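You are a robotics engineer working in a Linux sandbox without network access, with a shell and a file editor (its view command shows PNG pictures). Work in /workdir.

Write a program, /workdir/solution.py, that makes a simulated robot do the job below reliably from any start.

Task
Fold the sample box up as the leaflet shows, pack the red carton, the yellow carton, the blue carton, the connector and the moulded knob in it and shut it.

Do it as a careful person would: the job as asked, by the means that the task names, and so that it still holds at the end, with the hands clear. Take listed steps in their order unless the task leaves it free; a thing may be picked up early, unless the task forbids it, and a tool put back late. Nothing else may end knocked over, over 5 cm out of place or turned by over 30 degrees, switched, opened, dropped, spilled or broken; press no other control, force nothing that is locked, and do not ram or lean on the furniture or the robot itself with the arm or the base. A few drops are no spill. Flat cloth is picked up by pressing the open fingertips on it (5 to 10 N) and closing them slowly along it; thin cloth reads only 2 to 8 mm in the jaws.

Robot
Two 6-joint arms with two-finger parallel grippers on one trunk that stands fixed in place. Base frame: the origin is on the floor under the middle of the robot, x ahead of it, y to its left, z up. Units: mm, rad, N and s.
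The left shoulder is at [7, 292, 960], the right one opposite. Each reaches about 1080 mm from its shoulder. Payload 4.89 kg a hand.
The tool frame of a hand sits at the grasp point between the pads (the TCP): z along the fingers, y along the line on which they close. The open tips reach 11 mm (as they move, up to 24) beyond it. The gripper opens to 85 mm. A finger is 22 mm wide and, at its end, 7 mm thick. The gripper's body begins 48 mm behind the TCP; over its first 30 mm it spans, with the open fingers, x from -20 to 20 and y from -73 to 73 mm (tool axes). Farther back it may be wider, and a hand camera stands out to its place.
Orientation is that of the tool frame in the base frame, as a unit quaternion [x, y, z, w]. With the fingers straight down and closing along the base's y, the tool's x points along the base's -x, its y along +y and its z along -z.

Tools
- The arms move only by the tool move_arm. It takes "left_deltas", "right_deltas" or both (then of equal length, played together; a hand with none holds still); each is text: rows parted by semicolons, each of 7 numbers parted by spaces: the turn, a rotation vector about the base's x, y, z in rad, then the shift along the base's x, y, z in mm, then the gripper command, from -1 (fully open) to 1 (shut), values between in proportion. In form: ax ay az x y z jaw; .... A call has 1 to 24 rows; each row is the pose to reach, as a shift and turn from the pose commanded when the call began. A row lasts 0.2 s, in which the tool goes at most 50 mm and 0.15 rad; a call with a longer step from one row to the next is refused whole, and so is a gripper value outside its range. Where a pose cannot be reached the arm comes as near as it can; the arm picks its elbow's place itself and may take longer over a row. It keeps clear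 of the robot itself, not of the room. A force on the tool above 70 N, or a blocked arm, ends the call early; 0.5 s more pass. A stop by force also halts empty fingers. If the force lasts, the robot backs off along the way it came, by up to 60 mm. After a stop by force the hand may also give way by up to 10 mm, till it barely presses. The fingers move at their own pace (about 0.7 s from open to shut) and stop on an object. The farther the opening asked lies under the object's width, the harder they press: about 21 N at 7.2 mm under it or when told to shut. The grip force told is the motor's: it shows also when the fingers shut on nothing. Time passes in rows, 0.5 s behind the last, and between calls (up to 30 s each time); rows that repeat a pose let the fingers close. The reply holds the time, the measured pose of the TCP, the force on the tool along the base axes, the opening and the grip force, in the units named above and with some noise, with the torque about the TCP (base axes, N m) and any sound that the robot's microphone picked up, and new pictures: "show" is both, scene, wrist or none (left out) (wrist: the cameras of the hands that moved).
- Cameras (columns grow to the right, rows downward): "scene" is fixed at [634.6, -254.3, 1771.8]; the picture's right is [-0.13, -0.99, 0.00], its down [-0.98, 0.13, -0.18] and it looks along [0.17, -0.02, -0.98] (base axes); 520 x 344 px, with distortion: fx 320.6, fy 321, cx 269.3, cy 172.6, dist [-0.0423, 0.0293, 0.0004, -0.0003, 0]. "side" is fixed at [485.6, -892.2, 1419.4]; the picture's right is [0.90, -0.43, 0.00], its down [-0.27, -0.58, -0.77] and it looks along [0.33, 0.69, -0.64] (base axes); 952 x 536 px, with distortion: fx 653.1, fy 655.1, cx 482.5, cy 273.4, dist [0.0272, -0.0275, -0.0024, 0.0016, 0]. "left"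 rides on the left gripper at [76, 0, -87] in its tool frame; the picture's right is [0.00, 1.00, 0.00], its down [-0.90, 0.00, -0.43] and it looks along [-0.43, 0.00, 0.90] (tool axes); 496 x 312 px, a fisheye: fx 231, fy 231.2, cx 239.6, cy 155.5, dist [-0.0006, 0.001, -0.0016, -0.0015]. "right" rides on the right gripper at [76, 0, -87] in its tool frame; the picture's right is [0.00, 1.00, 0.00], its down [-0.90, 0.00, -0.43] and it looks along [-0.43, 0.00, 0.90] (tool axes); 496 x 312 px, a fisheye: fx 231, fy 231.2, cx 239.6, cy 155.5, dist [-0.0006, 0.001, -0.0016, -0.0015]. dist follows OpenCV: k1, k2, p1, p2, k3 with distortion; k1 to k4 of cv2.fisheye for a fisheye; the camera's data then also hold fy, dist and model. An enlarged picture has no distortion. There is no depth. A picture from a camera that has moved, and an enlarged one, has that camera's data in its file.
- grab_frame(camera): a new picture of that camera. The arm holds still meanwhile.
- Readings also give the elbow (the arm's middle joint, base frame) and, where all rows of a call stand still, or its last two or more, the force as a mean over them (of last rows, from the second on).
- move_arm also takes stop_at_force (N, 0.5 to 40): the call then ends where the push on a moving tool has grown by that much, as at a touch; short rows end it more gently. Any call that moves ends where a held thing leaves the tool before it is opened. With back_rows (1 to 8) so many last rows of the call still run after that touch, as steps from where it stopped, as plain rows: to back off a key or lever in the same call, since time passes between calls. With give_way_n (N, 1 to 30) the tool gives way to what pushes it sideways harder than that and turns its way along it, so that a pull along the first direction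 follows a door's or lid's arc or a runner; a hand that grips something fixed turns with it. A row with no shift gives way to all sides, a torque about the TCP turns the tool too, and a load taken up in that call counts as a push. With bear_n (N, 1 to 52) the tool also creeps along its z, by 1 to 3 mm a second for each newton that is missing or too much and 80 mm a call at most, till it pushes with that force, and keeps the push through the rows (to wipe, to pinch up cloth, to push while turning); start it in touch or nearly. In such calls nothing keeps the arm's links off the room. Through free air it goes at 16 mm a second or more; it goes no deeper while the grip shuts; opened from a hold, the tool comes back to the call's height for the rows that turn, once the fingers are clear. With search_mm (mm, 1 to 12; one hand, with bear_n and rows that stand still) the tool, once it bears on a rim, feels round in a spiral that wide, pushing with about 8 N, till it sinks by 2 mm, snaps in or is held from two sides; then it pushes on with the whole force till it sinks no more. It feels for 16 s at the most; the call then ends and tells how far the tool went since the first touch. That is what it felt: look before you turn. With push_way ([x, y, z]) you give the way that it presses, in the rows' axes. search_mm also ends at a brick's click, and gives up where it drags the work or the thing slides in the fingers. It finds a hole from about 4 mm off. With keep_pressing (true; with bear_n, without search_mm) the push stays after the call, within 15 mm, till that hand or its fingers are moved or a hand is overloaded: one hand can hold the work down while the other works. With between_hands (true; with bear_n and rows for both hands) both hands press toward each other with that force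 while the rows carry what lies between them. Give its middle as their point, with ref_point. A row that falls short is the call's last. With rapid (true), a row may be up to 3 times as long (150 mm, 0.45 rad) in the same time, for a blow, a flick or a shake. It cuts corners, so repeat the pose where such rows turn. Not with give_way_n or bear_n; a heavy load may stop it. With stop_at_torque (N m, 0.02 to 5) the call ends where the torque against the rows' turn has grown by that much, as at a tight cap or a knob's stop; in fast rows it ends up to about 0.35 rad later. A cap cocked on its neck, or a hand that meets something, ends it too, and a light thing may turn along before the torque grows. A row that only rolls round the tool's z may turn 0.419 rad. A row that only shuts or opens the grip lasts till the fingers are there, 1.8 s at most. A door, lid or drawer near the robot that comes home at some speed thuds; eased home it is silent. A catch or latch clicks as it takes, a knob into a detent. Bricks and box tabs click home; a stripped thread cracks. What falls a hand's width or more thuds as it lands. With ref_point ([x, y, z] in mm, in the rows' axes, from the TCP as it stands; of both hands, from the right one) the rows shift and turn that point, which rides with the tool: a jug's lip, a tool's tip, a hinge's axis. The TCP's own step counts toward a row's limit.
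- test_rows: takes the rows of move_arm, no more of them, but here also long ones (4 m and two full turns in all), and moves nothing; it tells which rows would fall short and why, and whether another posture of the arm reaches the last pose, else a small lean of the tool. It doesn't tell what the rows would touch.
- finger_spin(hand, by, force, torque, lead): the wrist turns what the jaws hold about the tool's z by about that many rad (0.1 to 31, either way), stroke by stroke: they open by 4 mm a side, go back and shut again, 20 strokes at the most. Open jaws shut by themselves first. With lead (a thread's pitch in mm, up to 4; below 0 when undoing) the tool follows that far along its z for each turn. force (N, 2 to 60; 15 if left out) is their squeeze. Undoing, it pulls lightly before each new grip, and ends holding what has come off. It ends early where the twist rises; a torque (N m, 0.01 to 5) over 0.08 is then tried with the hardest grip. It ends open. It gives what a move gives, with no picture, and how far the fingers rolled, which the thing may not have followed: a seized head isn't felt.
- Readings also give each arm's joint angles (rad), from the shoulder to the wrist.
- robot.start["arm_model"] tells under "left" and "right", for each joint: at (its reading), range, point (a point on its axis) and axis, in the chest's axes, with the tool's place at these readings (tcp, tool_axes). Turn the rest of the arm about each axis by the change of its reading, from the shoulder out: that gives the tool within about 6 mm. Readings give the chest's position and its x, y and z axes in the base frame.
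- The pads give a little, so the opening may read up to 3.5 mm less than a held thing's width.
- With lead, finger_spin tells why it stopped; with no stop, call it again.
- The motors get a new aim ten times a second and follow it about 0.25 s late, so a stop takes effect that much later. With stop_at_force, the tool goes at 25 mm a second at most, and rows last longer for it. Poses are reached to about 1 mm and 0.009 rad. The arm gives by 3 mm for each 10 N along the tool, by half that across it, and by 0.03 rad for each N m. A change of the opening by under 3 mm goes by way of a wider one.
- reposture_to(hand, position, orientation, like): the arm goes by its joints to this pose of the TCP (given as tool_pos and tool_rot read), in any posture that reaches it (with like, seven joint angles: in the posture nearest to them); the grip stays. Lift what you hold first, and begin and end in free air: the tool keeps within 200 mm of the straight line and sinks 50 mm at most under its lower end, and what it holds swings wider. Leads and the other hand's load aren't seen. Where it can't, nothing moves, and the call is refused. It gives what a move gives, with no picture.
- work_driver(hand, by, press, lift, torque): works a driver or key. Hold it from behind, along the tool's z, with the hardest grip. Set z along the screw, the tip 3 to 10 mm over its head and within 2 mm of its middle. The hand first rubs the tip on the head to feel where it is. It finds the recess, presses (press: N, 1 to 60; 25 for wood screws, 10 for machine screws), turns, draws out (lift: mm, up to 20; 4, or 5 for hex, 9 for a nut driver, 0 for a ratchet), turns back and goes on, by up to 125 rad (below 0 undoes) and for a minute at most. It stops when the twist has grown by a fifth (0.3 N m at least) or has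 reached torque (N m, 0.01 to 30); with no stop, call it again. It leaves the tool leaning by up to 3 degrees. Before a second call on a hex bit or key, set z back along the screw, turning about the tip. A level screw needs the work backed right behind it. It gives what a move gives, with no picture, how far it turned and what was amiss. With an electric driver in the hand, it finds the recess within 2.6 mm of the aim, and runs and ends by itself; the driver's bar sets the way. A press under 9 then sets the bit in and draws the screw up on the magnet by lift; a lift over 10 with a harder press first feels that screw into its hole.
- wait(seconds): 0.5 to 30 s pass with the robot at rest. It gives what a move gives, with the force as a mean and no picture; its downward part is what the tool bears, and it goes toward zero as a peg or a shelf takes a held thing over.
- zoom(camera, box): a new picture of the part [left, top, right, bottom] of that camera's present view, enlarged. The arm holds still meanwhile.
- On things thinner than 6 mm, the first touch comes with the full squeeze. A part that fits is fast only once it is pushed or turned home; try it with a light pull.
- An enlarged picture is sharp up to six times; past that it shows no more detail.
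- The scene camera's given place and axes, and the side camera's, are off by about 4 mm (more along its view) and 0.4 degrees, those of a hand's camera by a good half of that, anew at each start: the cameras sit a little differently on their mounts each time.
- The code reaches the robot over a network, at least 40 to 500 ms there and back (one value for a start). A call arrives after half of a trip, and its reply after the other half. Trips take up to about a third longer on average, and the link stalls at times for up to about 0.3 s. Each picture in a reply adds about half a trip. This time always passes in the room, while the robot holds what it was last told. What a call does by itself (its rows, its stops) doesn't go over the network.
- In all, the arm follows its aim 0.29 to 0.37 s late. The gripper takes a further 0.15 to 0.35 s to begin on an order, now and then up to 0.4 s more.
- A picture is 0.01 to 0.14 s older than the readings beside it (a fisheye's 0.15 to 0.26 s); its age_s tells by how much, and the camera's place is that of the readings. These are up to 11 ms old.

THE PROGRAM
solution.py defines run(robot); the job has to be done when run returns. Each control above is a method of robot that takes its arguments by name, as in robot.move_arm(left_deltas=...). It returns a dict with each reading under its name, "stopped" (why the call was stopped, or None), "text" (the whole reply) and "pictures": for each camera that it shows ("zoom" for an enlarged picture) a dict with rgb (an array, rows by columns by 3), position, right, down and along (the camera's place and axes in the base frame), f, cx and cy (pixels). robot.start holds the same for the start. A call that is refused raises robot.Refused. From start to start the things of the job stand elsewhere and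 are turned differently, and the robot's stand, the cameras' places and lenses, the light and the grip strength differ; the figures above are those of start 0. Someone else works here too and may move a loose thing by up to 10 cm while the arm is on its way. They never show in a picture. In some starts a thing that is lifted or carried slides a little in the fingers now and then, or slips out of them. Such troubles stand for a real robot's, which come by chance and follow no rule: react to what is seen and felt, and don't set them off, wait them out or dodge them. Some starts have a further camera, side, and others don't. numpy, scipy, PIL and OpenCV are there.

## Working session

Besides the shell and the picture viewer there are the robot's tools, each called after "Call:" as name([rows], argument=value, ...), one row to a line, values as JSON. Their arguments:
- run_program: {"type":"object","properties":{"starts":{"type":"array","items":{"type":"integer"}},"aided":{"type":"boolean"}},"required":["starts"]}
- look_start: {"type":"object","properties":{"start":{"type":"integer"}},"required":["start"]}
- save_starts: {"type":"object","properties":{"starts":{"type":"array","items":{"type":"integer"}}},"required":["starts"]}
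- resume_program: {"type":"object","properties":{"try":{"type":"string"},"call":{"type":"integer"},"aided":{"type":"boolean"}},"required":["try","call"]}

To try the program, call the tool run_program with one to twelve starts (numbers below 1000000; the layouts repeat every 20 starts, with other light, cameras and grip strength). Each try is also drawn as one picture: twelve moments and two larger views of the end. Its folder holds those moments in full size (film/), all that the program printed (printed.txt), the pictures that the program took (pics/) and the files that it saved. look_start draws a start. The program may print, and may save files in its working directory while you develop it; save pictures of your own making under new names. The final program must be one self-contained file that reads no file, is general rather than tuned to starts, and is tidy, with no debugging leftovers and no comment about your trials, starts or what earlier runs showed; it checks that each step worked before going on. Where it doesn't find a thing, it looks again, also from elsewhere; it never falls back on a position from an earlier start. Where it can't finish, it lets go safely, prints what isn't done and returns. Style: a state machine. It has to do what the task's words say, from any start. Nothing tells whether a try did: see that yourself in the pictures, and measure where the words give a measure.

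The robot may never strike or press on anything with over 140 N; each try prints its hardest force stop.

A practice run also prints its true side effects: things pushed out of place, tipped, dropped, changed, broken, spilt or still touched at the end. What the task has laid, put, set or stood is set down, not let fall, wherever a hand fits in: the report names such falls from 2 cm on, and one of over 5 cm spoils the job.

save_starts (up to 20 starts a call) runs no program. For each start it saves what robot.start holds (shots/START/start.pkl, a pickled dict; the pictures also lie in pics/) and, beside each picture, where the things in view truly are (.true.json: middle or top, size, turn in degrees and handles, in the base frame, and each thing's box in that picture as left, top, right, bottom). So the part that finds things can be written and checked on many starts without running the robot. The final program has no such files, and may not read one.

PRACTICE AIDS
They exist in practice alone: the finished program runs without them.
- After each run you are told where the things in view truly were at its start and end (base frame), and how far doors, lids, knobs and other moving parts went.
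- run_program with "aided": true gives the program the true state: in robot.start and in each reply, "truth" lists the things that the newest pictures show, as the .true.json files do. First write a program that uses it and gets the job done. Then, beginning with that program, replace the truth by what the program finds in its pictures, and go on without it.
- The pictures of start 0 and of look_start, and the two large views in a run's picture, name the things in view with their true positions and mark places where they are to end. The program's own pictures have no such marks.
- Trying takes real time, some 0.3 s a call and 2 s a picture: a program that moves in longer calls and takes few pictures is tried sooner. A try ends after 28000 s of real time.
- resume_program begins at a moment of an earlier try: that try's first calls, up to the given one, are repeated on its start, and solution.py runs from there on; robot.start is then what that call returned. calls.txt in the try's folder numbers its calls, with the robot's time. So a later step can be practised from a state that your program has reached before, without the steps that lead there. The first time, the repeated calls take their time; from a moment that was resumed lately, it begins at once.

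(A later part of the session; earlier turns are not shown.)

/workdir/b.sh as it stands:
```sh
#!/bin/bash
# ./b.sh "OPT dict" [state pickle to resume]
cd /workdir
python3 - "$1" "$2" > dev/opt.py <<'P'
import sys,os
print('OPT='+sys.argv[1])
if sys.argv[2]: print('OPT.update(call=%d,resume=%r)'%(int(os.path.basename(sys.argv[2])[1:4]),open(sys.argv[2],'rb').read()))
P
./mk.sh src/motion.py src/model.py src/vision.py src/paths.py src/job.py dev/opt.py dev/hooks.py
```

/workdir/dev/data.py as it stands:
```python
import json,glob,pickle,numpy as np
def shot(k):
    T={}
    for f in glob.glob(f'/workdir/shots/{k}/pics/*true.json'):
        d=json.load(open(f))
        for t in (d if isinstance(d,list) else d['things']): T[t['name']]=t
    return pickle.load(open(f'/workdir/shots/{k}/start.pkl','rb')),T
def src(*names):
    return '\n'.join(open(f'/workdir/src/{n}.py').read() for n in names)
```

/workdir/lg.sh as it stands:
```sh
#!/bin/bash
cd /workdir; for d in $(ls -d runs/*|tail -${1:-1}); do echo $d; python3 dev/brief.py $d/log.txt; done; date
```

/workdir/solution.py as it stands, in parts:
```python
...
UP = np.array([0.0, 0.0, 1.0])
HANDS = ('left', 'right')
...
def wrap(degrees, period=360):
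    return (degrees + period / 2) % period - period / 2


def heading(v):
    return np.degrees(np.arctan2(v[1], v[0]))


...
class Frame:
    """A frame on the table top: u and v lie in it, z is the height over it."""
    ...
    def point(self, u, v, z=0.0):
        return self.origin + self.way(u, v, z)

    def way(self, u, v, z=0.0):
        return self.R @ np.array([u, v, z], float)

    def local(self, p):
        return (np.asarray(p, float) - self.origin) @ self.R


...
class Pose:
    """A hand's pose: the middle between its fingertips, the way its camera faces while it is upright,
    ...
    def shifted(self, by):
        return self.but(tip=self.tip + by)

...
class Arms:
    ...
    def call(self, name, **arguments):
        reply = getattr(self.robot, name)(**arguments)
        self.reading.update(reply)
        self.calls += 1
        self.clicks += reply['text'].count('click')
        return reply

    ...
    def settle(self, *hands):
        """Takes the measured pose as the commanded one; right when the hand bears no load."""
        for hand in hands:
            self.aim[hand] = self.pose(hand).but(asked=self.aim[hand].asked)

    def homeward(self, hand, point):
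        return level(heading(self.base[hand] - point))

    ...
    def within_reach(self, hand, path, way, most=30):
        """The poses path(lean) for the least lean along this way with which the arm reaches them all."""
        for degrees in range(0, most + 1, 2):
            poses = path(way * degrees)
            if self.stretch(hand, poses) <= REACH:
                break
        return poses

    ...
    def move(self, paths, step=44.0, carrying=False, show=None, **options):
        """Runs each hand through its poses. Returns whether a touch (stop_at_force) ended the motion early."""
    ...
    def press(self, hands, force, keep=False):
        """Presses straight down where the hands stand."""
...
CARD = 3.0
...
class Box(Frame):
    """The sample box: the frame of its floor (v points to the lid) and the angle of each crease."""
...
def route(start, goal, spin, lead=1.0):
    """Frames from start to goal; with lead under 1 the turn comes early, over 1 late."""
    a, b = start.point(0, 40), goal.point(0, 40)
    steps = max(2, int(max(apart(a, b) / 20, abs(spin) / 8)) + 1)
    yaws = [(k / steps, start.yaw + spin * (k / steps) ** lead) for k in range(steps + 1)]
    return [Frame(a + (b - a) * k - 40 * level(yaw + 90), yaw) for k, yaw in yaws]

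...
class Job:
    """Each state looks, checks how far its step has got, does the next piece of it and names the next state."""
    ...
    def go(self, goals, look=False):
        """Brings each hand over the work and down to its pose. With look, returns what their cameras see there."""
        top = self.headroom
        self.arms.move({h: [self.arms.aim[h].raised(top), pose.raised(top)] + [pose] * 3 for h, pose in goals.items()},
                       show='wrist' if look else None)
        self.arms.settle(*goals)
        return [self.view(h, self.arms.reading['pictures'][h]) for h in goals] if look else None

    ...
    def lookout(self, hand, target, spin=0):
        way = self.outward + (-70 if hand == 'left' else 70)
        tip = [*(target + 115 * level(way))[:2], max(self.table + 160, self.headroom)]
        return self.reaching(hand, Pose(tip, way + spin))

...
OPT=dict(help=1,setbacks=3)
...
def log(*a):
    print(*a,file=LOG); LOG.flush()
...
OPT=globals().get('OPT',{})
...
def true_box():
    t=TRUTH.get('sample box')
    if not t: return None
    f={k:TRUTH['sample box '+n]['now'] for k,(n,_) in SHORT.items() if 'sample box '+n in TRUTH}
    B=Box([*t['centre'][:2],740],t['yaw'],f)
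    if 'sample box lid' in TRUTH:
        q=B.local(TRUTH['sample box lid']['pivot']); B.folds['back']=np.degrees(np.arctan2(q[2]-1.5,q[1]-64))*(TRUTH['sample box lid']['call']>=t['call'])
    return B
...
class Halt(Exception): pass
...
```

```bash
cd /workdir && ls -d runs/* | tail -8; cat dev/brief.py; cat dev/show.py; ./lg.sh 6 | cut -c1-230
```

```text
runs/037_start9
runs/038_start8
runs/039_start0
runs/039_start13
runs/039_start14
runs/039_start15
runs/039_start19
runs/039_start2
import sys,re
out=[]; last=None; qs=[]; errs=[]
def flush():
    global qs,errs
for l in open(sys.argv[1]):
    l=re.sub(r' +',' ',l.strip())
    m=re.match(r'## ---- call (\d+) t(\d+) (\w+)',l)
    if m: out.append(('\n' if m[3]!=last else ' ')+('%s@%s'%(m[3],m[1]) if m[3]!=last else '@'+m[1])); last=m[3]; continue
    m=re.match(r'## \d+ look v(\d+) q([\d.]+) (?:err \[ ?(\S+) (\S+) ?\] (\S+))?',l)
    if m:
        e=max(abs(float(m[3])),abs(float(m[4])),abs(float(m[5]))) if m[3] else 0
        out.append(' L%s'%m[2][1:]+('' if e<2 and float(m[2])>0.5 else '(v%s %s %s %s)'%(m[1],m[3],m[4],m[5]))); continue
    m=re.match(r'## \d+ guard v(\d+) q([\d.]+) (\[.*?\]) (.*?) true shift(.*)',l)
    if m:
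        if m[4]!='ok' or float(m[2])<0.35: out.append(' G(v%s q%s %s %s%s)'%(m[1],m[2],m[3],m[4],m[5]))
        continue
    m=re.match(r'## \d+ (search|fit) v(\d+) (?:(\w+) )?q([\d.]+) (\w+)(.*)',l)
    if m:
        e=re.search(r'err \[ ?(\S+) (\S+) ?\] (\S+)',m[6]); bad=e and (max(abs(float(e[1])),abs(float(e[2])))>3 or abs(float(e[3]))>6)
        if last!='calibrate' and (bad or float(m[4])<0.35): out.append(' %s(v%s %s %s q%s %s)'%(m[1],m[2],m[3] or '',m[5],m[4],e[0] if e else ''))
        continue
    if l.startswith('## calib'): out.append(' '+l[9:].split(' z7')[0]); continue
    if l.startswith('##'):
        if not(last=='calibrate' and 'HELP thing' in l): out.append(' {'+l[3:160]+'}')
        continue
    m=re.search(r'(heard: [^|]*|stopped in row[^;|]*|(left|right) hand out of reach[^|]*|the \w+ \w+ leant[^|]*)',l)
    if m and 'as much as was asked' not in m[0]: out.append(' <%s %s>'%(l.split()[0],m[0][:130].strip()))
    elif not re.match(r'\d+ ',l): out.append('\n'+l)
    if re.match(r'\d+ ',l): tail=l.split('|')[-1]
print(''.join(out).strip(),'\n  ',tail)
import sys,pickle,glob; sys.path.insert(0,'/workdir/dev')
from data import *
exec(src('motion','model','vision','paths','job'))
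def unplain(x):
    if isinstance(x,tuple) and len(x)==3 and isinstance(x[0],str) and x[0]=='@':
        o=object.__new__(globals()[x[1]]); o.__dict__.update({k:unplain(v) for k,v in x[2].items()}); return o
    if isinstance(x,dict): return {k:unplain(v) for k,v in x.items()}
    return x
h=open('/workdir/dev/hooks.py').read()
exec(h[h.index('SHORT='):h.index('_call=Arms')]); exec(h[h.index('def box_error'):h.index('_read_box=')])
np.set_printoptions(precision=1,suppress=True,linewidth=220)
TRUTH={}
def load(f):
    d=pickle.load(open(f,'rb')); j=object.__new__(Job); j.__dict__.update(unplain(d['job']))
    TRUTH.clear(); TRUTH.update(d['truth'])
    return d,j,[j.view(c,p) for c,p in d['pictures']]
def draw(v,box=None,things=(),scale=2,match=True):
    im=cv2.resize(v.picture['rgb'],None,fx=scale,fy=scale,interpolation=cv2.INTER_CUBIC).copy()
    P=lambda q:tuple(np.round((np.array(q)+0.5)*scale-0.5).astype(int))
    if box is not None:
        for q in v.pixels(placed_rim(box,slice(None),RIM_PLACES)): cv2.circle(im,P(q),1,(0,80,255),-1)
        if match:
            m=EdgeMatch(v,box,3); e=m.errors(box)
            for q,x in zip(m.seen,e): cv2.circle(im,P(q),1,(0,255,0) if abs(x)<3 else (255,0,0),-1)
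    for t in things:
        for q in v.pixels(t.corners()): cv2.circle(im,P(q),1,(255,0,255),-1)
    return im
def sheet(ims,name,cols=2):
    H=max(i.shape[0] for i in ims); W=max(i.shape[1] for i in ims); rows=-(-len(ims)//cols)
    out=np.zeros((H*rows,W*cols,3),np.uint8)
    for k,i in enumerate(ims): out[k//cols*H:k//cols*H+i.shape[0],k%cols*W:k%cols*W+i.shape[1]]=i
    cv2.imwrite('/workdir/pics/'+name,out[...,::-1])
if __name__=='__main__':
    ims=[]
    for a in sys.argv[2:]:
        d,j,vs=load(glob.glob('/workdir/runs/%s/v%03d_*.pkl'%(sys.argv[1],int(a)))[0])
        B=j.box
        if d['kind']=='look': B,q=read_box(vs,j.box,j.unsure); print(a,q,box_error(B))
        ims+=[draw(v,B,list(j.things.values()),1.7) for v in vs]
    sheet(ims,'show.png')
runs/039_start0
find@0
calibrate@7 q0.75 err [ 0.1 -0.5] -0.4
make_room@12
sides@17 L.09(v18 -24.8 -18.6 -17.8) {HELP pose} @23 L.05(v20 -10. -11.8 -13.3) {HELP pose} @29 L.62 @35 L.57 @43 L.50(v26 -0.6 -0.9 -0.0) @51 L.59
ears@52 @62 L.54 @73 L.55
front_wall@74 @79 L.49(v34 -0.1 -0.5 -0.1) <89 stopped in row 2 (right hand): the held thing left the tool> <97 heard: click, click> @101 L.55
turn_round@102 @108 L.48(v38 -0.8 0.3 -0.6)
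lid_flaps@110 @117 L.63 @125 L.49(v42 -1. 0. -0.6) G(v43 q0.34 [ 0.1 -0.5] ok [ 1. -0.]) @133 L.56
back_wall@134 @142 L.53 G(v47 q0.25 [-0.1 -0.6] ok [-0.1 -1.3]) @151 L.53 G(v49 q0.32 [-1.9 1.4] ok [-0.4 -1.7]) @157 L.58 G(v51 q0.19 [-1.2 -1.3] the box has moved [ 0.5 -1.9]) @166 L.38(v52 -0.3 2.3 -0.8) {HELP folds {'back': np
    Ls88 Rs88 LF90 RF90 LB80 RB82 fw89 wt82 iw97 lid81 tk41 Lw83 Rw88
runs/039_start13
find@0
calibrate@7 q0.75 err [ 0.4 -0.9] 0.1
make_room@12
sides@17 L.07(v18 -4.3 -28.2 -1.5) {HELP pose} @23 L.64 @31 L.60 @39 L.60
ears@40 @50 L.65 @61 L.62
front_wall@62 @67 L.58 <84 heard: click, click> @88 L.58
turn_round@89 @95 L.65
lid_flaps@97 @104 L.68 @112 L.63 G(v39 q0.32 [ 0.1 -0.9] ok [-0.4 -0.5]) @120 L.62
back_wall@121 @129 L.63(v42 0.2 3.3 -0.1) {HELP pose}
pack@130 @141 L.63(v48 0.2 3.5 -0.1) {HELP pose} @153 L.61(v54 0.3 3.4 -0.0) {HELP pose} <157 right hand out of reach, approached as far as the arm can: row 10 (row 10: joint 3 at its end (1 is at the shoulder); short by 4.0> {SET
    Ls89 Rs89 LF90 RF90 LB84 RB84 fw89 wt86 iw93 lid6 tk40 Lw91 Rw89
runs/039_start14
find@0
calibrate@6 q0.71 err [ 0.1 -0.2] -0.1
make_room@11
sides@16 L.09(v18 -25.4 -18.4 -17.6) {HELP pose} @22 L.04(v20 -10.7 -17.1 -13.4) {HELP pose} @28 L.71 @34 L.63 @42 L.62 @50 L.59
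ears@51 @61 L.61 @72 L.60
front_wall@73 @78 L.65 <86 stopped in row 6 (right hand): the held thing left the tool> <96 heard: click, click> @100 L.62
turn_round@101 @107 L.63
lid_flaps@109 @116 L.65 @124 L.64 @132 L.57
back_wall@133 @141 L.69 G(v47 q0.34 [-0.1 -0.3] ok [-0.2 -1.6]) @150 L.67(v48 0.1 2.7 -0.6) @156 L.67 @165 L.67(v52 0.2 2.1 0.3) G(v53 q0.32 [-1. -0.5] ok [-0.3 -2.1]) @174 L.66(v54 -0.3 2.3 -0.1) @180 L.67(v56 0.6 2.6 -0.1) G(v57
    Ls89 Rs88 LF90 RF90 LB81 RB90 fw89 wt82 iw97 lid84 tk45 Lw84 Rw87
runs/039_start15
find@0
calibrate@6 q0.73 err [ 0.1 -0.1] 0.1
make_room@11 @21
sides@26 L.06(v21 2.2 -19.9 10.8) {HELP pose} @32 L.76 @38 L.67 <40 stopped in row 18 (right hand): the arm was blocked (forearm on something outside)> {SETBACK Setback('stopped in row 18 (right hand): the arm was blocked (forearm
   
runs/039_start19
find@0
calibrate@6 q0.79 err [0.2 0.1] 0.1
make_room@12
sides@17 L.08(v18 -0.5 -65.5 -2.0) {HELP pose} @25 L.15(v20 0.3 -19.7 0.3) {HELP pose} {SETBACK Setback('nothing bears the hand where it presses') [1468, 1068, 1038, 993, 251]} @35 L.77 {SETBACK Setback('nothing bears the hand whe
   
runs/039_start2
find@0
calibrate@7 q0.76 err [-0.6 -0.5] -0.1
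make_room@13
sides@19 L.66 @25 L.78 <27 left hand out of reach, approached as far as the arm can: row 12 (row 12: the arm would meet the robot's body; short by 5.0 mm and> {SETBACK Setback('a pose is out of reach') [1468, 1070, 1055, 1424, 814
   
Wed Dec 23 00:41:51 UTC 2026
```

```bash
cd /workdir && for s in 0 19 13; do echo == $s; sed -n '/call 1[12] t/,/call 3[0-9] t/p' runs/039_start$s/log.txt | cut -c1-260 | head -42; done
```

```text
== 0
## ---- call 12 t32 make_room edge [ 590.7 -281.4  739.8] -90.5 (np.float64(-386.0), np.float64(326.0))
13 move t 40.7 l p[ 663.2 -202.7  797.5] F[ 0.8 -0.2 -0.1] w0.0 q6 -32 r p[ 802.3 -355.6  794.1] F[ 0.5 -0.1  0.1] w0.0 q6 -116  | 
## 13 guard v17 q0.55 [-0.4  0.5] ok true shift [-0.1  0.5]
14 move t 42.4 l p[ 665.  -201.8  748.6] F[-0.3 -0.1  0.5] w0.0 q6 -33 r p[ 804.5 -359.6  752.4] F[-0.3  0.1 -0.3] w0.0 q6 -116  | 
15 move t 44.5 l p[ 664.9 -201.9  742.7] F[-1.9  1.8  8.5] w0.0 q6 -33 r p[ 804.3 -359.2  742.7] F[-2.3  0.3  7.9] w0.0 q6 -116  | 
16 move t 46.8 l p[599.5 -88.6 740. ] F[ 1.5 -2.5  3.9] w0.0 q6 -37 r p[ 595.4 -298.7  742.8] F[ 1.8 -1.3  7.3] w0.0 q6 -112  | 
17 move t 48.3 l p[596.9 -88.1 835.7] F[ 0.3 -0.6 -0.5] w0.0 q6 -37 r p[ 591.6 -296.5  836.9] F[ 0.7  0.4 -0.2] w0.0 q6 -112  | 
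## ---- call 17 t48 sides
18 move t 51.1 l p[616.3 -84.2 898.6] F[-0.2  0.2 -0.4] w0.0 q6 -38 r p[ 616.  -306.   901.2] F[-0.4 -0.5  1. ] w0.0 q6 -71  | 
## 18 look v18 q0.09 err [-24.8 -18.6] -17.8 z739.8 | seen  | true  cpu0.1
## HELP pose
19 move t 54.4 l p[ 608.8 -125.8  796.1] F[ 0.  -1.5  0.7] w0.0 q6 -43 r p[ 697.3 -312.8  799.3] F[ 0.2 -0.2 -0.1] w0.0 q6 -105  | 
## 19 guard v19 q0.43 [-0.3  1. ] ok true shift [0. 0.]
20 move t 56.0 l p[ 608.5 -124.1  750.8] F[-1.2  0.5  0. ] w0.0 q6 -43 r p[ 695.  -310.   749.7] F[0.2 0.1 0.3] w0.0 q6 -105  | 
21 move t 58.1 l p[ 608.  -124.6  742.5] F[-2.1  2.2 10. ] w0.0 q6 -43 r p[ 695.1 -310.1  742.5] F[-2.6 -1.4  9.6] w0.0 q6 -105  | 
22 move t 59.8 l p[602.9 -93.2 742.6] F[-0.7 -3.5  8.5] w0.0 q6 -45 r p[ 599.3 -296.9  742.8] F[3.6 2.2 6.4] w0.0 q6 -103  | 
23 move t 61.5 l p[600.5 -94.8 837.3] F[-0.1 -0.3 -0.2] w0.0 q6 -45 r p[ 598.  -295.2  839.3] F[0.2 0.4 0. ] w0.0 q6 -103  | 
## ---- call 23 t62 sides
24 move t 64.1 l p[616.1 -87.2 898.5] F[ 0.2 -0.5  0.5] w0.0 q6 -39 r p[ 610.3 -305.3  899.2] F[ 0.   0.2 -0.3] w0.0 q6 -72  | 
## 24 look v20 q0.05 err [-10.  -11.8] -13.3 z739.8 | seen  | true  cpu0.2
## HELP pose
25 move t 67.2 l p[602. -97. 797.] F[ 0.3  0.4 -0.4] w0.0 q6 -50 r p[ 649.3 -303.3  795.4] F[ 0.1  0.1 -0.1] w0.0 q6 -98  | 
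## 25 guard v21 q0.58 [-0.   0.2] ok true shift [0. 0.]
26 move t 68.9 l p[602.9 -94.4 752.4] F[ 0.4 -1.1  0. ] w0.0 q6 -51 r p[ 649.9 -299.   751.2] F[-0.2  0.4 -0.2] w0.0 q6 -97  | 
27 move t 70.9 l p[602.9 -94.3 742.6] F[-0.8  0.7  8.3] w0.0 q6 -51 r p[ 649.4 -299.1  742.6] F[-2.2  0.4 10.6] w0.0 q6 -98  | 
28 move t 72.2 l p[603.7 -89.3 742.8] F[-1.4 -2.5  8.2] w0.0 q6 -51 r p[ 602.1 -297.5  742.8] F[3.6 1.  8.6] w0.0 q6 -97  | 
29 move t 73.7 l p[604.3 -88.7 837.4] F[ 0.  -0.2  1.2] w0.0 q6 -51 r p[ 600.7 -297.9  836.5] F[-0.4 -0.1 -0.7] w0.0 q6 -98  | 
## ---- call 29 t74 sides
30 move t 76.1 l p[615.  -86.5 899.9] F[ 0.4 -0.5 -0.9] w0.0 q6 -39 r p[ 613.3 -303.2  900.9] F[ 0.7  0.9 -0.5] w0.0 q6 -71  | 
## 30 look v22 q0.62 err [-0.8 -0.8] -0.5 z739.8 | seen  | true  cpu0.2
31 move t 79.3 l p[600.3 -93.4 794.3] F[ 0.6 -1.   0.2] w0.0 q6 -54 r p[ 617.6 -301.5  795. ] F[-0.3  0.6 -0.6] w0.0 q6 -94  | 
## 31 guard v23 q0.52 [0.  1.1] ok true shift [0.7 0.8]
32 move t 80.9 l p[599.4 -92.1 750.3] F[ 0.1  0.1 -0.2] w0.0 q6 -54 r p[ 622.2 -299.4  751.3] F[-0.1 -0.6  0.1] w0.0 q6 -94  | 
33 move t 83.0 l p[599.5 -93.  742.6] F[-1.5  2.1  8.5] w0.0 q6 -54 r p[ 622.6 -299.3  742.6] F[-2.5 -0.2  9.5] w0.0 q6 -94  | 
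34 move t 84.3 l p[601.5 -92.1 742.7] F[-2.  -1.1  7.9] w0.0 q6 -55 r p[ 604.4 -298.5  742.8] F[ 3.2 -0.6  7.1] w0.0 q6 -93  | 
35 move t 85.7 l p[600.1 -91.7 834.9] F[ 0.9  0.3 -0.4] w0.0 q6 -54 r p[ 598.6 -299.4  837.4] F[ 0.3 -0.5  0.2] w0.0 q6 -94  | 
## ---- call 35 t86 sides
== 19
## ---- call 12 t35 make_room edge [498.9 -81.5 739.7] -117.7 (np.float64(-623.0), np.float64(650.0))
13 move t 47.3 l p[ 803.4 -128.7  794.6] F[ 0.   0.5 -0.1] w0.1 q6 -89 r p[ 711.3 -315.2  797.9] F[-0.1 -0.7 -0.3] w0.0 q6 -65  | 
## 13 guard v17 q0.75 [-0.4 -0.3] ok true shift [-0.2 -0.1]
14 move t 49.4 l p[ 809.7 -128.8  750.1] F[-0.4  0.5  0.2] w0.1 q6 -89 r p[ 713.2 -314.4  750.3] F[-0.3  0.6  0.7] w0.0 q6 -66  | 
15 move t 51.8 l p[ 809.5 -128.8  742.7] F[-2.2  0.4  8.9] w0.1 q6 -89 r p[ 713.2 -314.3  742.4] F[-2.3 -0.6  8.3] w0.0 q6 -66  | 
16 move t 56.0 l p[549.5   4.5 738.8] F[-0.3  0.   0.1] w0.1 q6 -89 r p[ 449.8 -179.7  735.2] F[0.2 0.  0.1] w0.0 q6 -48  | 
17 move t 57.8 l p[549.    2.9 838.7] F[ 0.2 -0.5 -0.8] w0.1 q6 -89 r p[ 449.2 -180.7  833.9] F[0.1 0.  0.1] w0.0 q6 -48  | 
## ---- call 17 t58 sides
18 move t 60.4 l p[563.2   0.2 900.1] F[-0.5  0.5  0. ] w0.1 q6 -70 r p[ 463.5 -188.5  899.3] F[-0.8 -0.9 -0.2] w0.0 q6 -29  | 
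## 18 look v18 q0.08 err [ -0.5 -65.5] -2.0 z739.7 | seen  | true  cpu0.2
## HELP pose
19 move t 64.0 l p[604.9 -26.  795. ] F[ 0.2 -0.3 -0.3] w0.1 q6 -86 r p[ 528.3 -222.9  796.6] F[ 0.7  0.2 -0.4] w0.0 q6 -58  | 
## 19 guard v19 q0.51 [0.9 1.5] ok true shift [0. 0.]
20 move t 66.1 l p[604.2 -27.  751.8] F[0.  0.4 0.7] w0.1 q6 -86 r p[ 528.7 -224.1  751.9] F[ 0.1 -0.2 -0.3] w0.0 q6 -58  | 
21 move t 68.5 l p[604.2 -27.1 743.6] F[-3.7  0.6  9.5] w0.1 q6 -85 r p[ 528.5 -224.2  739. ] F[-1.1 -0.8  4.2] w0.0 q6 -58  | 
22 move t 70.8 l p[604.2 -27.3 745.3] F[-3.   1.5 10.9] w0.1 q6 -85 r p[ 528.8 -224.2  733.8] F[-0.2 -0.7  4.1] w0.0 q6 -58  | 
23 move t 73.2 l p[603.4 -27.  746.7] F[-7.2  2.6 10.6] w0.1 q6 -86 r p[ 529.6 -224.3  729.9] F[ 0.3 -0.8  5.9] w0.0 q6 -58  | 
24 move t 75.1 l p[551.2   1.5 739.5] F[ 0.  -0.3 -0.1] w0.1 q6 -86 r p[ 452.9 -184.8  720.8] F[ 0.5 -0.1 -1.2] w0.0 q6 -51  | 
25 move t 76.8 l p[551.9   1.1 836.3] F[ 1.  -0.3  0.1] w0.1 q6 -86 r p[ 453.6 -184.9  821.9] F[ 0.9  0.  -0.2] w0.0 q6 -52  | 
## ---- call 25 t77 sides
26 move t 79.5 l p[564.2  -0.3 901.5] F[-0.7  0.1  0.3] w0.1 q6 -69 r p[ 463.2 -191.2  898.3] F[ 0.6  0.2 -0.7] w0.0 q6 -30  | 
## 26 look v20 q0.15 err [  0.3 -19.7] 0.3 z739.7 | seen  | true  cpu0.2
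## HELP pose
27 move t 82.9 l p[598.2 -26.7 796.1] F[-0.1  0.   0.2] w0.1 q6 -87 r p[ 512.3 -213.8  794.2] F[-0.9 -0.2  0.1] w0.0 q6 -55  | 
## 27 guard v21 q0.64 [0.2 1.7] ok true shift [0. 0.]
28 move t 85.1 l p[601.6 -24.9 748.9] F[ 0.3 -0.8  0.9] w0.1 q6 -88 r p[ 510.1 -216.7  748.8] F[ 0.2 -0.2  0.1] w0.0 q6 -55  | 
29 move t 87.4 l p[601.5 -25.2 743.5] F[-2.3  1.6 10. ] w0.1 q6 -88 r p[ 509.9 -216.4  736.4] F[0.5 0.  2.4] w0.0 q6 -55  | 
30 move t 89.7 l p[601.2 -25.1 745.2] F[-5.8  2.6  9.7] w0.1 q6 -88 r p[ 510.5 -216.6  730.2] F[0.4 0.6 2.4] w0.0 q6 -55  | 
31 move t 92.1 l p[600.5 -25.5 746.6] F[-5.   2.5  7.9] w0.1 q6 -88 r p[ 509.5 -216.7  723.6] F[0.6 1.2 2.5] w0.0 q6 -55  | 
32 move t 94.5 l p[600.1 -25.2 747.8] F[-6.   0.4  9.1] w0.1 q6 -88 r p[ 509.7 -216.5  717.7] F[ 1.1 -0.5  1.8] w0.0 q6 -55  | 
## SETBACK Setback('nothing bears the hand where it presses') [1468, 1068, 1038, 993, 251]
33 move t 96.4 l p[601.8 -26.1 805.5] F[0.4 0.3 0.1] w0.1 q6 -88  | 
34 move t 98.2 r p[ 508.7 -218.   777.4] F[-0.2  0.3  0.1] w0.0 q6 -55  | 
35 move t 99.8 l p[600.9 -24.3 844.9] F[ 1.   0.5 -0.3] w0.1 q6 -88 r p[ 510.7 -217.6  847.8] F[-0.2  0.4 -0.8] w0.0 q6 -55  | 
## ---- call 35 t100 sides
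== 13
## ---- call 12 t30 make_room edge [ 589.6 -263.8  739.8] -90.4 (np.float64(-422.0), np.float64(287.0))
13 move t 38.0 l p[ 728.7 -163.   795.7] F[ 0.   0.  -1.2] w0.0 q6 -54 r p[ 753.5 -371.4  796.7] F[-0.2  0.7  0.8] w0.1 q6 -100  | 
## 13 guard v17 q0.63 [-0.   0.6] ok true shift [-0.4  0.9]
14 move t 39.4 l p[ 726.9 -164.9  751.9] F[-0.6 -0.2  0.3] w0.0 q6 -54 r p[ 753.6 -371.3  750.9] F[-0.2 -0.3 -0.5] w0.1 q6 -100  | 
15 move t 41.3 l p[ 726.6 -164.5  742.6] F[-1.5  0.8  8.5] w0.0 q6 -54 r p[ 752.6 -371.3  742.6] F[-2.1 -0.7  8.5] w0.1 q6 -100  | 
16 move t 43.6 l p[598.  -87.3 742.5] F[ 2.8 -2.4  8.3] w0.0 q6 -54 r p[ 597.5 -295.1  742.6] F[ 4.3 -1.4  9.5] w0.1 q6 -94  | 
17 move t 44.9 l p[595.1 -86.8 837.1] F[ 0.2 -0.6 -0.5] w0.0 q6 -54 r p[ 594.1 -294.4  835.7] F[-0.5 -1.3  0.2] w0.1 q6 -94  | 
## ---- call 17 t45 sides
18 move t 47.2 l p[614.  -82.9 900. ] F[ 0.5 -0.3 -0.5] w0.0 q6 -39 r p[ 611.6 -299.6  900.2] F[-0.4 -0.7  0. ] w0.1 q6 -71  | 
## 18 look v18 q0.07 err [ -4.3 -28.2] -1.5 z739.8 | seen  | true  cpu0.2
## HELP pose
19 move t 49.8 l p[ 637.  -106.9  795. ] F[-0.5  0.   0.5] w0.0 q6 -56 r p[ 651.9 -314.3  795.1] F[-0.1 -0.2  0.2] w0.1 q6 -94  | 
## 19 guard v19 q0.61 [0.3 0.4] ok true shift [0. 0.]
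20 move t 51.2 l p[ 636.3 -107.7  751.3] F[ 0.1 -0.7  0.4] w0.0 q6 -55 r p[ 651.6 -314.8  751.4] F[ 0.2 -0.5  0.3] w0.1 q6 -95  | 
21 move t 53.1 l p[ 636.3 -107.5  742.7] F[-1.9  2.   9.7] w0.0 q6 -55 r p[ 651.2 -314.5  742.6] F[-2.2 -0.9  8.8] w0.1 q6 -95  | 
22 move t 54.4 l p[600.5 -88.6 742.7] F[ 2.8 -2.   7.9] w0.0 q6 -55 r p[ 599.4 -295.6  742.6] F[ 2.8 -2.3  7.9] w0.1 q6 -93  | 
23 move t 55.7 l p[598.7 -86.8 836.7] F[0.6 0.6 0.1] w0.0 q6 -55 r p[ 598.2 -295.3  837.8] F[-0.1  0.9  0.7] w0.1 q6 -93  | 
## ---- call 23 t56 sides
24 move t 57.8 l p[613.5 -83.6 899.7] F[ 0.6 -0.6  0.1] w0.0 q6 -39 r p[ 611.3 -299.4  899.3] F[ 0.2  1.1 -0.4] w0.1 q6 -71  | 
## 24 look v20 q0.64 err [-0.3 -1.4] -0.3 z739.8 | seen  | true  cpu0.1
25 move t 62.4 l p[ 639.4 -171.3  793.8] F[ 0.2  0.3 -1. ] w0.0 q6 32 r p[ 562.7 -344.2  757.4] F[-0.3 -0.5  0.2] w0.1 q6 -36  | 
## 25 guard v21 q0.62 [-0.9  0.3] ok true shift [0.3 1.4]
26 move t 64.0 l p[ 639.8 -169.7  749.4] F[-0.3  0.8 -0.2] w0.0 q6 31  | 
27 move t 65.8 l p[ 639.8 -169.9  742.8] F[-8.2  2.3 37.5] w0.0 q6 31  | 
28 move t 70.2 r p[ 561.3 -262.   762.8] F[-1.7 -6.3  5.9] w0.1 q6 -25  | Rs137 RF-4 RB-4
29 wait t 75.7 l p[ 641.1 -170.1  742.9] F[-5.2  4.5 37.2] w0.0 q6 31 r p[ 561.5 -261.5  762.4] F[-0.1 -4.2  5.6] w0.1 q6 -25  | Rs138 RF-7 RB-7
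30 move t 77.4 r p[ 560.7 -312.2  809.5] F[-0.3  0.6 -0.1] w0.1 q6 -32  | Rs80
31 move t 78.7 l p[ 638.6 -171.1  823.2] F[ 0.3  0.  -0.5] w0.0 q6 32 r p[ 562.5 -312.3  849.1] F[-0.4  0.2  0.5] w0.1 q6 -32  | Rs80
## ---- call 31 t79 sides
```

View /workdir/pics/layouts.png

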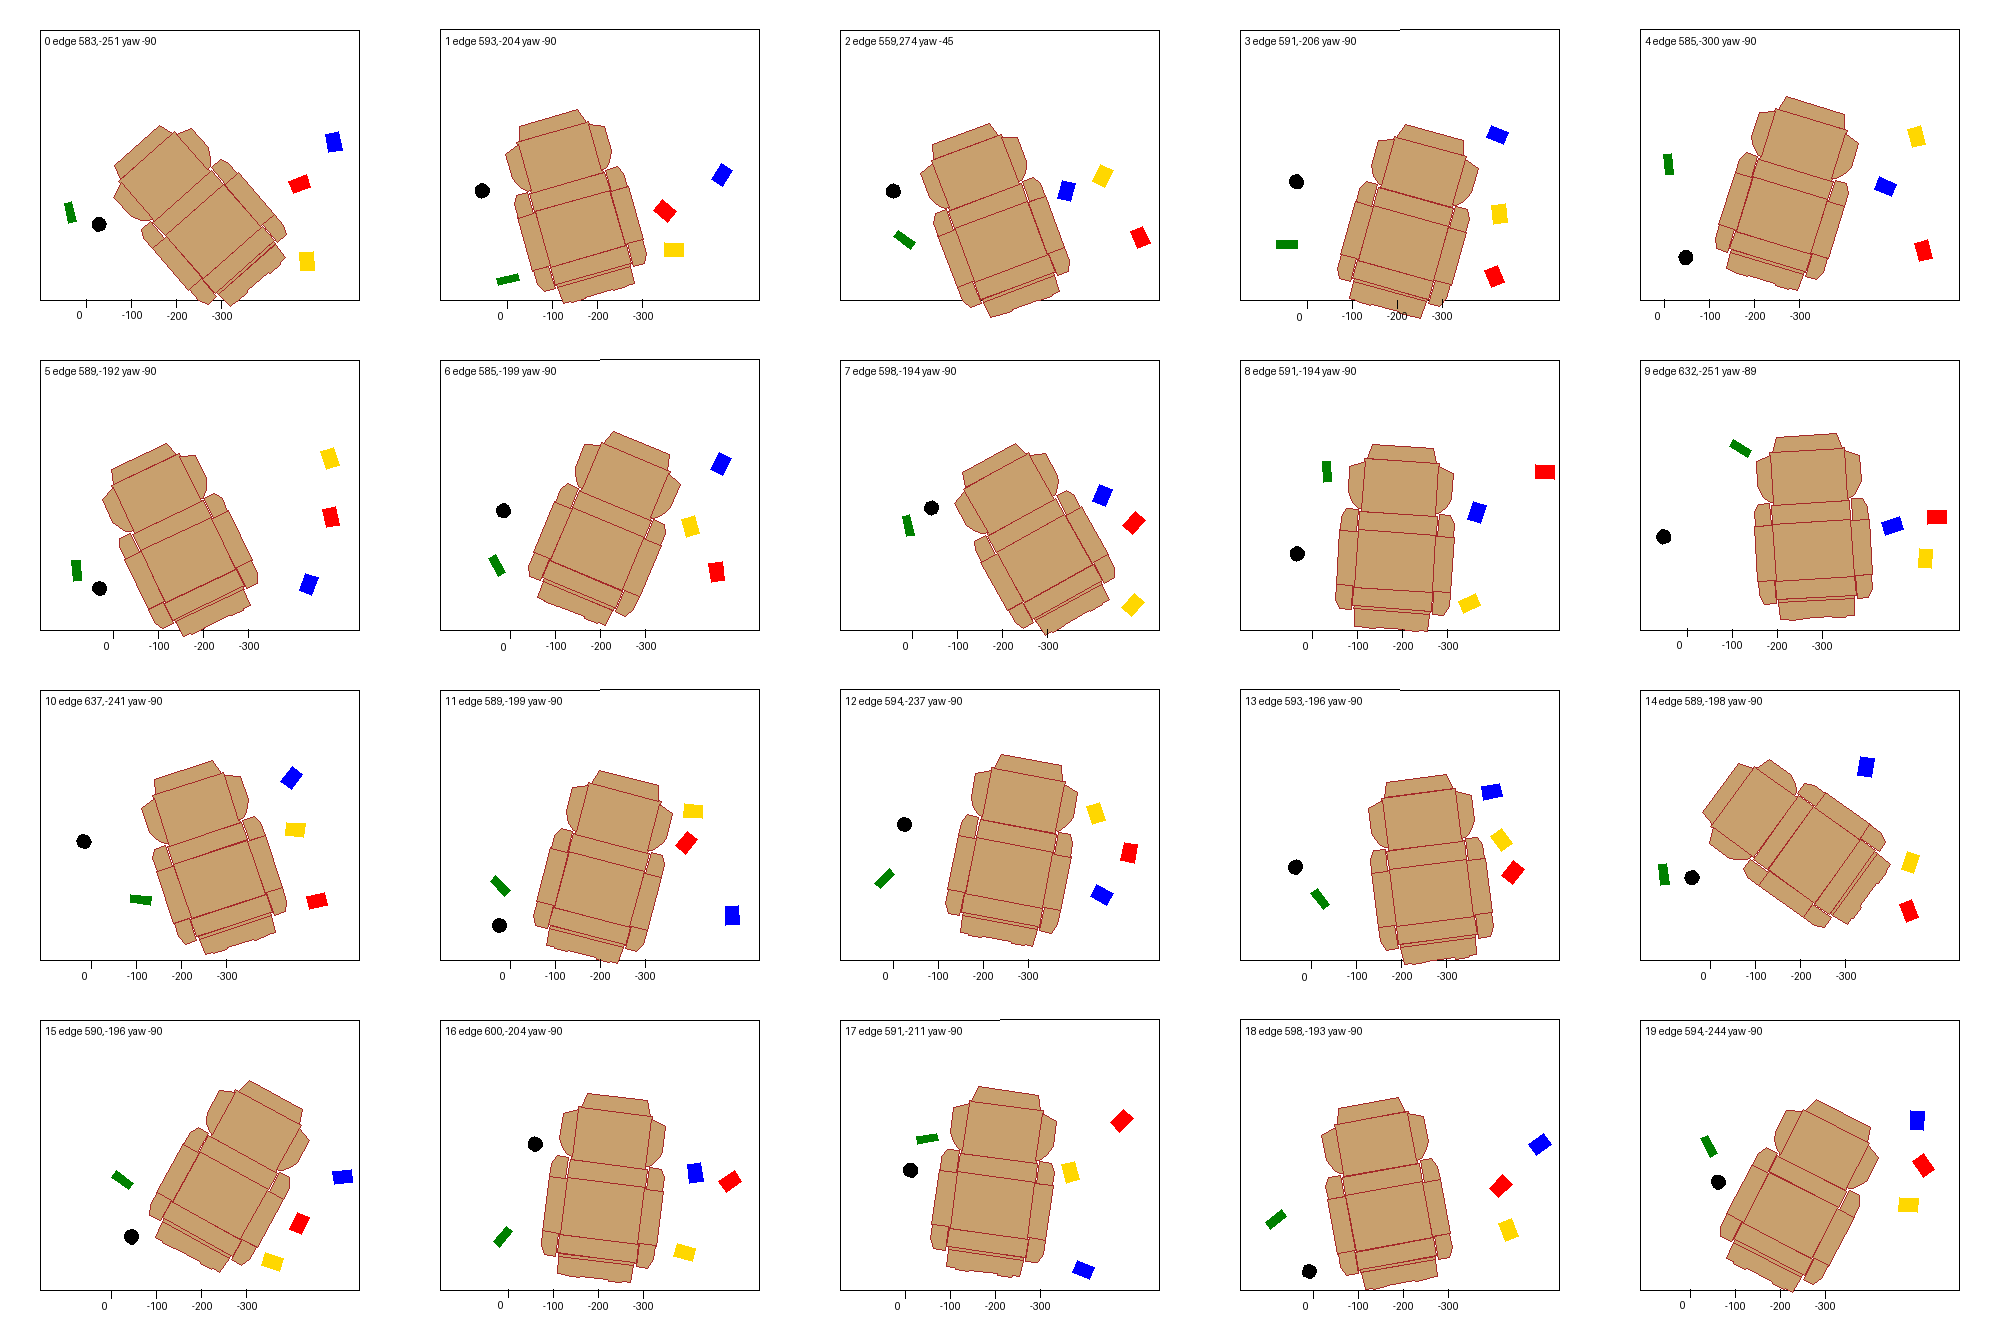

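```bash
cd /workdir && cat > bx.sh <<'E'
#!/bin/bash
# ./bx.sh "OPT dict" extra.py [state]
cd /workdir; ./b.sh "$1" "$3"; cat $2 >> solution.py; python3 -c "import ast;ast.parse(open('solution.py').read())"
E
chmod +x bx.sh
cat > dev/x1.py <<'E'

def xdrag(s,goal,spots,force,step,follow):
    arms=s.arms; start=s.box=Box(true_box().origin,true_box().yaw); frames=route(start,goal,wrap(goal.yaw-start.yaw)); paths={}
    for hand in HANDS:
        k=s.side(hand); u,v=spots[k>0]
        mid=heading(start.way(k,0)+frames[-1].way(k,0))
        paths[hand]=arms.within_reach(hand,lambda lean:[Pose(f.point(u,v,CARD+8),heading(f.way(k,0)) if follow else mid,lean) for f in frames],arms.homeward(hand,start.origin))
    arms.move({h:[p[0].shifted(UP*10),p[0]] for h,p in paths.items()})
    arms.press(HANDS,force)
    t0=arms.reading['t']
    arms.move({h:p[1:] for h,p in paths.items()},step=step,bear_n=force,push_way=[0,0,-1])
    t1=arms.reading['t']; F=[np.array(arms.reading[h+'_wrist_force']) for h in HANDS]
    arms.move({h:[arms.aim[h].shifted(UP*15)] for h in HANDS}); arms.settle(*HANDS)
    arms.call('grab_frame',camera='scene')
    T=true_box()
    log('##X',spots,force,step,follow,'asked',start.local(goal.origin)[:2],'%.0f'%wrap(goal.yaw-start.yaw),'miss',goal.local(T.origin)[:2],'%.1f'%wrap(T.yaw-goal.yaw),'dt%.1f'%(t1-t0),F)
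def experiment(s):
    home=true_box()
    s.go({h:s.lookout(h,home.origin) for h in HANDS})
    side=((-104,0),(104,0)); back=((-106,84),(106,84)); rear=((-112,48),(112,48))
    for v in OPT['variants']:
        spots,force,step,follow=v; spots=dict(side=side,back=back,rear=rear)[spots]
        xdrag(s,Frame(home.point(0,-70),home.yaw),spots,force,step,follow)
        xdrag(s,Frame(home.point(15,-30),home.yaw+18),spots,force,step,follow)
        xdrag(s,Frame(home.point(0,0),home.yaw),spots,force,step,follow)
    raise Halt()
Job.make_room=experiment
E
./bx.sh "dict(help=1,variants=[('side',9,44,0),('side',9,10,0),('side',22,22,1),('side',4,22,1),('back',9,22,0),('back',9,22,1),('back',20,10,1),('rear',9,22,1)])" dev/x1.py; ls runs/039_start19/ runs/039_start19/pics | head -80
```

```text
runs/039_start19/:
calls.txt
film
film.png
log.txt
pics
printed.txt
s000_find.pkl
s006_calibrate.pkl
s012_make_room.pkl
s017_sides.pkl
s025_sides.pkl
s035_sides.pkl
s045_sides.pkl
s055_sides.pkl
solution.py
v001_calib.pkl
v002_search.pkl
v003_search.pkl
v004_search.pkl
v005_search.pkl
v006_search.pkl
v007_search.pkl
v008_search.pkl
v009_search.pkl
v010_search.pkl
v011_search.pkl
v012_search.pkl
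v013_search.pkl
v014_search.pkl
v015_search.pkl
v016_search.pkl
v017_guard.pkl
v018_look.pkl
v019_guard.pkl
v020_look.pkl
v021_guard.pkl
v022_look.pkl
v023_guard.pkl
v024_look.pkl
v025_guard.pkl
v026_look.pkl
v027_guard.pkl

runs/039_start19/pics:
000_left.json
000_left.png
000_right.json
000_right.png
000_scene.json
000_scene.png
000_side.json
000_side.png
002_scene.json
002_scene.png
008_left.json
008_left.png
008_right.json
008_right.png
010_left.json
010_left.png
010_right.json
010_right.png
011_left.json
011_left.png
011_right.json
011_right.png
016_scene.json
016_scene.png
017_left.json
017_left.png
017_right.json
017_right.png
024_left.json
024_left.png
024_right.json
024_right.png
025_left.json
025_left.png
025_right.json
```

Call:
run_program(starts=[8], aided=true)

```text
start 8: the program ran to its end; ended at 204 s after 137 calls; force stops 0; side effects: none; picture: runs/040_start8/film.png
truly, at the start (base frame, mm): sample box middle [744.0, -184.0, 741.0], turned -94.0 degrees; red carton middle [942.0, -517.0, 748.0], turned -93.0 degrees; sample box inside top [745.0, -184.0, 743.0], turned -94.0 degrees; yellow carton middle [650.0, -349.0, 748.0], turned -66.0 degrees; blue carton middle [853.0, -366.0, 748.0], turned -17.0 degrees; connector middle [943.0, -33.0, 748.0], turned 4.0 degrees; moulded knob middle [761.0, 34.0, 748.0], turned 83.0 degrees; sample box left front ear middle [665.0, -71.0, 741.0], turned to -0.0 degrees (shut 90.0, open 0.0); sample box right front ear middle [650.0, -285.0, 741.0], turned to -0.0 degrees (shut 90.0, open 0.0); sample box left side middle [752.0, -77.0, 741.0], turned to 0.0 degrees (shut 90.0, open 0.0); sample box inner wall middle [612.0, -175.0, 741.0], turned to 0.0 degrees (shut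 90.0, open 0.0); sample box wall top middle [635.0, -176.0, 741.0], turned to -0.0 degrees (shut 90.0, open 0.0); sample box right side middle [736.0, -291.0, 741.0], turned to 0.0 degrees (shut 90.0, open 0.0); sample box front wall middle [659.0, -178.0, 741.0], turned to -0.0 degrees (shut 90.0, open 0.0); sample box right back ear middle [820.0, -297.0, 741.0], turned to 0.0 degrees (shut 90.0, open 0.0); sample box left back ear middle [835.0, -84.0, 741.0], turned to 0.0 degrees (shut 90.0, open 0.0)
truly, at the end (base frame, mm): sample box middle [733.0, -187.0, 742.0], turned -89.0 degrees; red carton middle [942.0, -517.0, 748.0], turned -93.0 degrees; sample box inside top [735.0, -187.0, 743.0], turned -89.0 degrees; yellow carton middle [653.0, -356.0, 748.0], turned -79.0 degrees; blue carton middle [853.0, -366.0, 748.0], turned -17.0 degrees; connector middle [943.0, -33.0, 748.0], turned 4.0 degrees; moulded knob middle [761.0, 34.0, 748.0], turned 83.0 degrees; sample box left back ear middle [816.0, -79.0, 742.0], turned to 0.0 degrees (shut 90.0, open 0.0); sample box right back ear middle [818.0, -293.0, 742.0], turned to 0.2 degrees (shut 90.0, open 0.0); sample box right side middle [734.0, -294.0, 741.0], turned to 0.0 degrees (shut 90.0, open 0.0); sample box left side middle [732.0, -80.0, 742.0], turned to -0.0 degrees (shut 90.0, open 0.0); sample box left lid wing middle [899.0, -88.0, 742.0], turned to 0.1 degrees (shut 90.0, open 0.0); sample box back wall middle [818.0, -186.0, 742.0], turned to 0.0 degrees (shut 90.0, open 0.0); sample box right lid wing middle [901.0, -283.0, 742.0], turned to 0.1 degrees (shut 90.0, open 0.0); sample box right front ear middle [648.0, -295.0, 742.0], turned to 0.7 degrees (shut 90.0, open 0.0); sample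 box lid middle [897.0, -186.0, 742.0], turned to -0.0 degrees (shut 90.0, open 0.0)
truly, parts that move: sample box left front ear turns from 90 (shut) to 0 (open) degrees: -0 at the start, -0 to 1 on the way, 0.7 at the end; sample box right front ear turns from 90 (shut) to 0 (open) degrees: -0 at the start, -0 to 1.4 on the way, 0.7 at the end; sample box left side turns from 90 (shut) to 0 (open) degrees: 0 at the start, -0.2 to 0 on the way, -0 at the end; sample box inner wall turns from 90 (shut) to 0 (open) degrees: 0 at the start, 0 to 0 on the way, -0 at the end; sample box wall top turns from 90 (shut) to 0 (open) degrees: -0 at the start, -0 to -0 on the way, -0 at the end; sample box right side turns from 90 (shut) to 0 (open) degrees: 0 at the start, -0.1 to 0.1 on the way, 0 at the end; sample box front wall turns from 90 (shut) to 0 (open) degrees: -0 at the start, -0 to 0.3 on the way, 0 at the end; sample box right back ear turns from 90 (shut) to 0 (open) degrees: 0 at the start, -0.1 to 1.4 on the way, 0.2 at the end
```

```bash
cd /workdir && grep '##X' runs/040_start8/log.txt | cut -c1-220; python3 -c "
import cv2
a=cv2.imread('runs/039_start19/pics/002_scene.png'); cv2.imwrite('pics/a.png',cv2.resize(a,None,fx=2,fy=2,interpolation=cv2.INTER_CUBIC))"
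```

```text
##X ((-104, 0), (104, 0)) 9 44 0 asked [  0. -70.] 0 miss [ 0.4 21.9] 1.0 dt1.6 [array([ 2.9, -0.3,  8.2]), array([2.6, 0.2, 7.7])]
##X ((-104, 0), (104, 0)) 9 44 0 asked [15.  17.8] 17 miss [-5.  -3.9] -9.0 dt1.4 [array([2.8, 1.4, 7.8]), array([-4.5,  0.7,  9.1])]
##X ((-104, 0), (104, 0)) 9 44 0 asked [-5.8 36.6] -9 miss [ 2.7 -9.8] 5.0 dt1.2 [array([-4.2, -0.6,  9.5]), array([-2.4, -2. , 10.6])]
##X ((-104, 0), (104, 0)) 9 10 0 asked [ -7.9 -59.7] -5 miss [ 1.1 11.9] 2.0 dt2.4 [array([3.4, 0.7, 8.3]), array([ 2.5, -1.6,  8.9])]
##X ((-104, 0), (104, 0)) 9 10 0 asked [14.9 27.6] 16 miss [-6.9 -7.6] -7.0 dt2.0 [array([ 0.1, -1.8,  7. ]), array([-3.9,  1.7,  7. ])]
##X ((-104, 0), (104, 0)) 9 10 0 asked [-3.1 40.7] -11 miss [  2.9 -12.8] 5.0 dt2.7 [array([-4.6, -0.6,  8.7]), array([1.6, 1.3, 8.2])]
##X ((-104, 0), (104, 0)) 22 22 1 asked [ -7.9 -56.7] -5 miss [ 1.  12.9] 3.0 dt2.0 [array([ 0.3,  0.9, 24. ]), array([10.5, -2.2, 20.8])]
##X ((-104, 0), (104, 0)) 22 22 1 asked [15.4 26.3] 15 miss [-4.2 -5.2] -4.0 dt1.6 [array([ 3.5, -0.8, 19.7]), array([-8.9,  1.6, 19.7])]
##X ((-104, 0), (104, 0)) 22 22 1 asked [-3.4 38.2] -14 miss [ 0.6 -8. ] 5.0 dt1.6 [array([-11.1,  -1. ,  23. ]), array([ 1.7, -1.3, 20.8])]
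##X ((-104, 0), (104, 0)) 4 22 1 asked [ -6.  -61.7] -5 miss [ 0.2 23.9] 3.0 dt1.6 [array([1.8, 0.7, 5.5]), array([0.7, 1.4, 3.3])]
##X ((-104, 0), (104, 0)) 4 22 1 asked [15.6 15.3] 15 miss [-7.6 -6.4] -9.0 dt1.5 [array([0.9, 0.9, 6. ]), array([-1.1,  0.3,  4. ])]
##X ((-104, 0), (104, 0)) 4 22 1 asked [-3.6 39.5] -9 miss [  3.1 -15.8] 5.0 dt1.7 [array([-2.7, -0.1,  5.9]), array([ 0.9, -0.2,  4.5])]
##X ((-106, 84), (106, 84)) 9 22 0 asked [ -7.8 -53.7] -5 miss [ 3.2 10.1] 2.0 dt1.5 [array([3.6, 0.2, 7.7]), array([ 4.1,  0.2, 10.2])]
##X ((-106, 84), (106, 84)) 9 22 0 asked [12.8 29.5] 16 miss [ -9.8 -11. ] -7.0 dt1.5 [array([ 2.3, -2.5,  8.4]), array([-3.5, -1.5,  8.7])]
##X ((-106, 84), (106, 84)) 9 22 0 asked [-0.6 44.4] -11 miss [  6.8 -10.6] 5.0 dt1.5 [array([-3.1,  0.9,  6.7]), array([-2.9,  1.2,  9.5])]
##X ((-106, 84), (106, 84)) 9 22 1 asked [-11.9 -58.6] -5 miss [ 2. 13.] 1.0 dt2.0 [array([0.6, 1.7, 9.5]), array([ 4.8, -1.7,  9.2])]
##X ((-106, 84), (106, 84)) 9 22 1 asked [13.5 26.8] 17 miss [-5.9 -7.8] -5.0 dt1.6 [array([ 2.3, -1.4,  9.2]), array([-4.5, -1.7,  9.3])]
##X ((-106, 84), (106, 84)) 9 22 1 asked [-2.6 40.9] -13 miss [ 3.5 -6.8] 3.0 dt1.7 [array([-2.9,  1.6,  7.7]), array([-2.4,  1.6,  9.6])]
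##X ((-106, 84), (106, 84)) 20 10 1 asked [ -6.8 -63. ] -3 miss [1.5 5.9] 1.0 dt2.5 [array([ 7.5,  0. , 19.6]), array([ 7.7, -0.1, 19.8])]
##X ((-106, 84), (106, 84)) 20 10 1 asked [14.1 33.8] 17 miss [-2.1 -4.7] -3.0 dt2.7 [array([-0.5,  1.3, 19.9]), array([-8.2, -3.3, 19.9])]
##X ((-106, 84), (106, 84)) 20 10 1 asked [-4.9 37.6] -15 miss [ 2.6 -8.8] 4.0 dt2.8 [array([-8.6,  2.8, 18.4]), array([ 1.4, -0.1, 20.7])]
##X ((-112, 48), (112, 48)) 9 22 1 asked [ -6.9 -60.8] -4 miss [1.2 9.9] 1.0 dt1.7 [array([ 4.1,  0. , 10. ]), array([4. , 0.2, 9.7])]
##X ((-112, 48), (112, 48)) 9 22 1 asked [14.3 29.8] 17 miss [-3.8 -7.3] -4.0 dt1.4 [array([1.9, 0.7, 8.5]), array([-3.4, -0.5,  7.6])]
##X ((-112, 48), (112, 48)) 9 22 1 asked [-4.1 40.3] -14 miss [  3.8 -10.8] 5.0 dt1.7 [array([-4.8, -0.5, 10.9]), array([ 0.3, -0.5,  6.9])]
```

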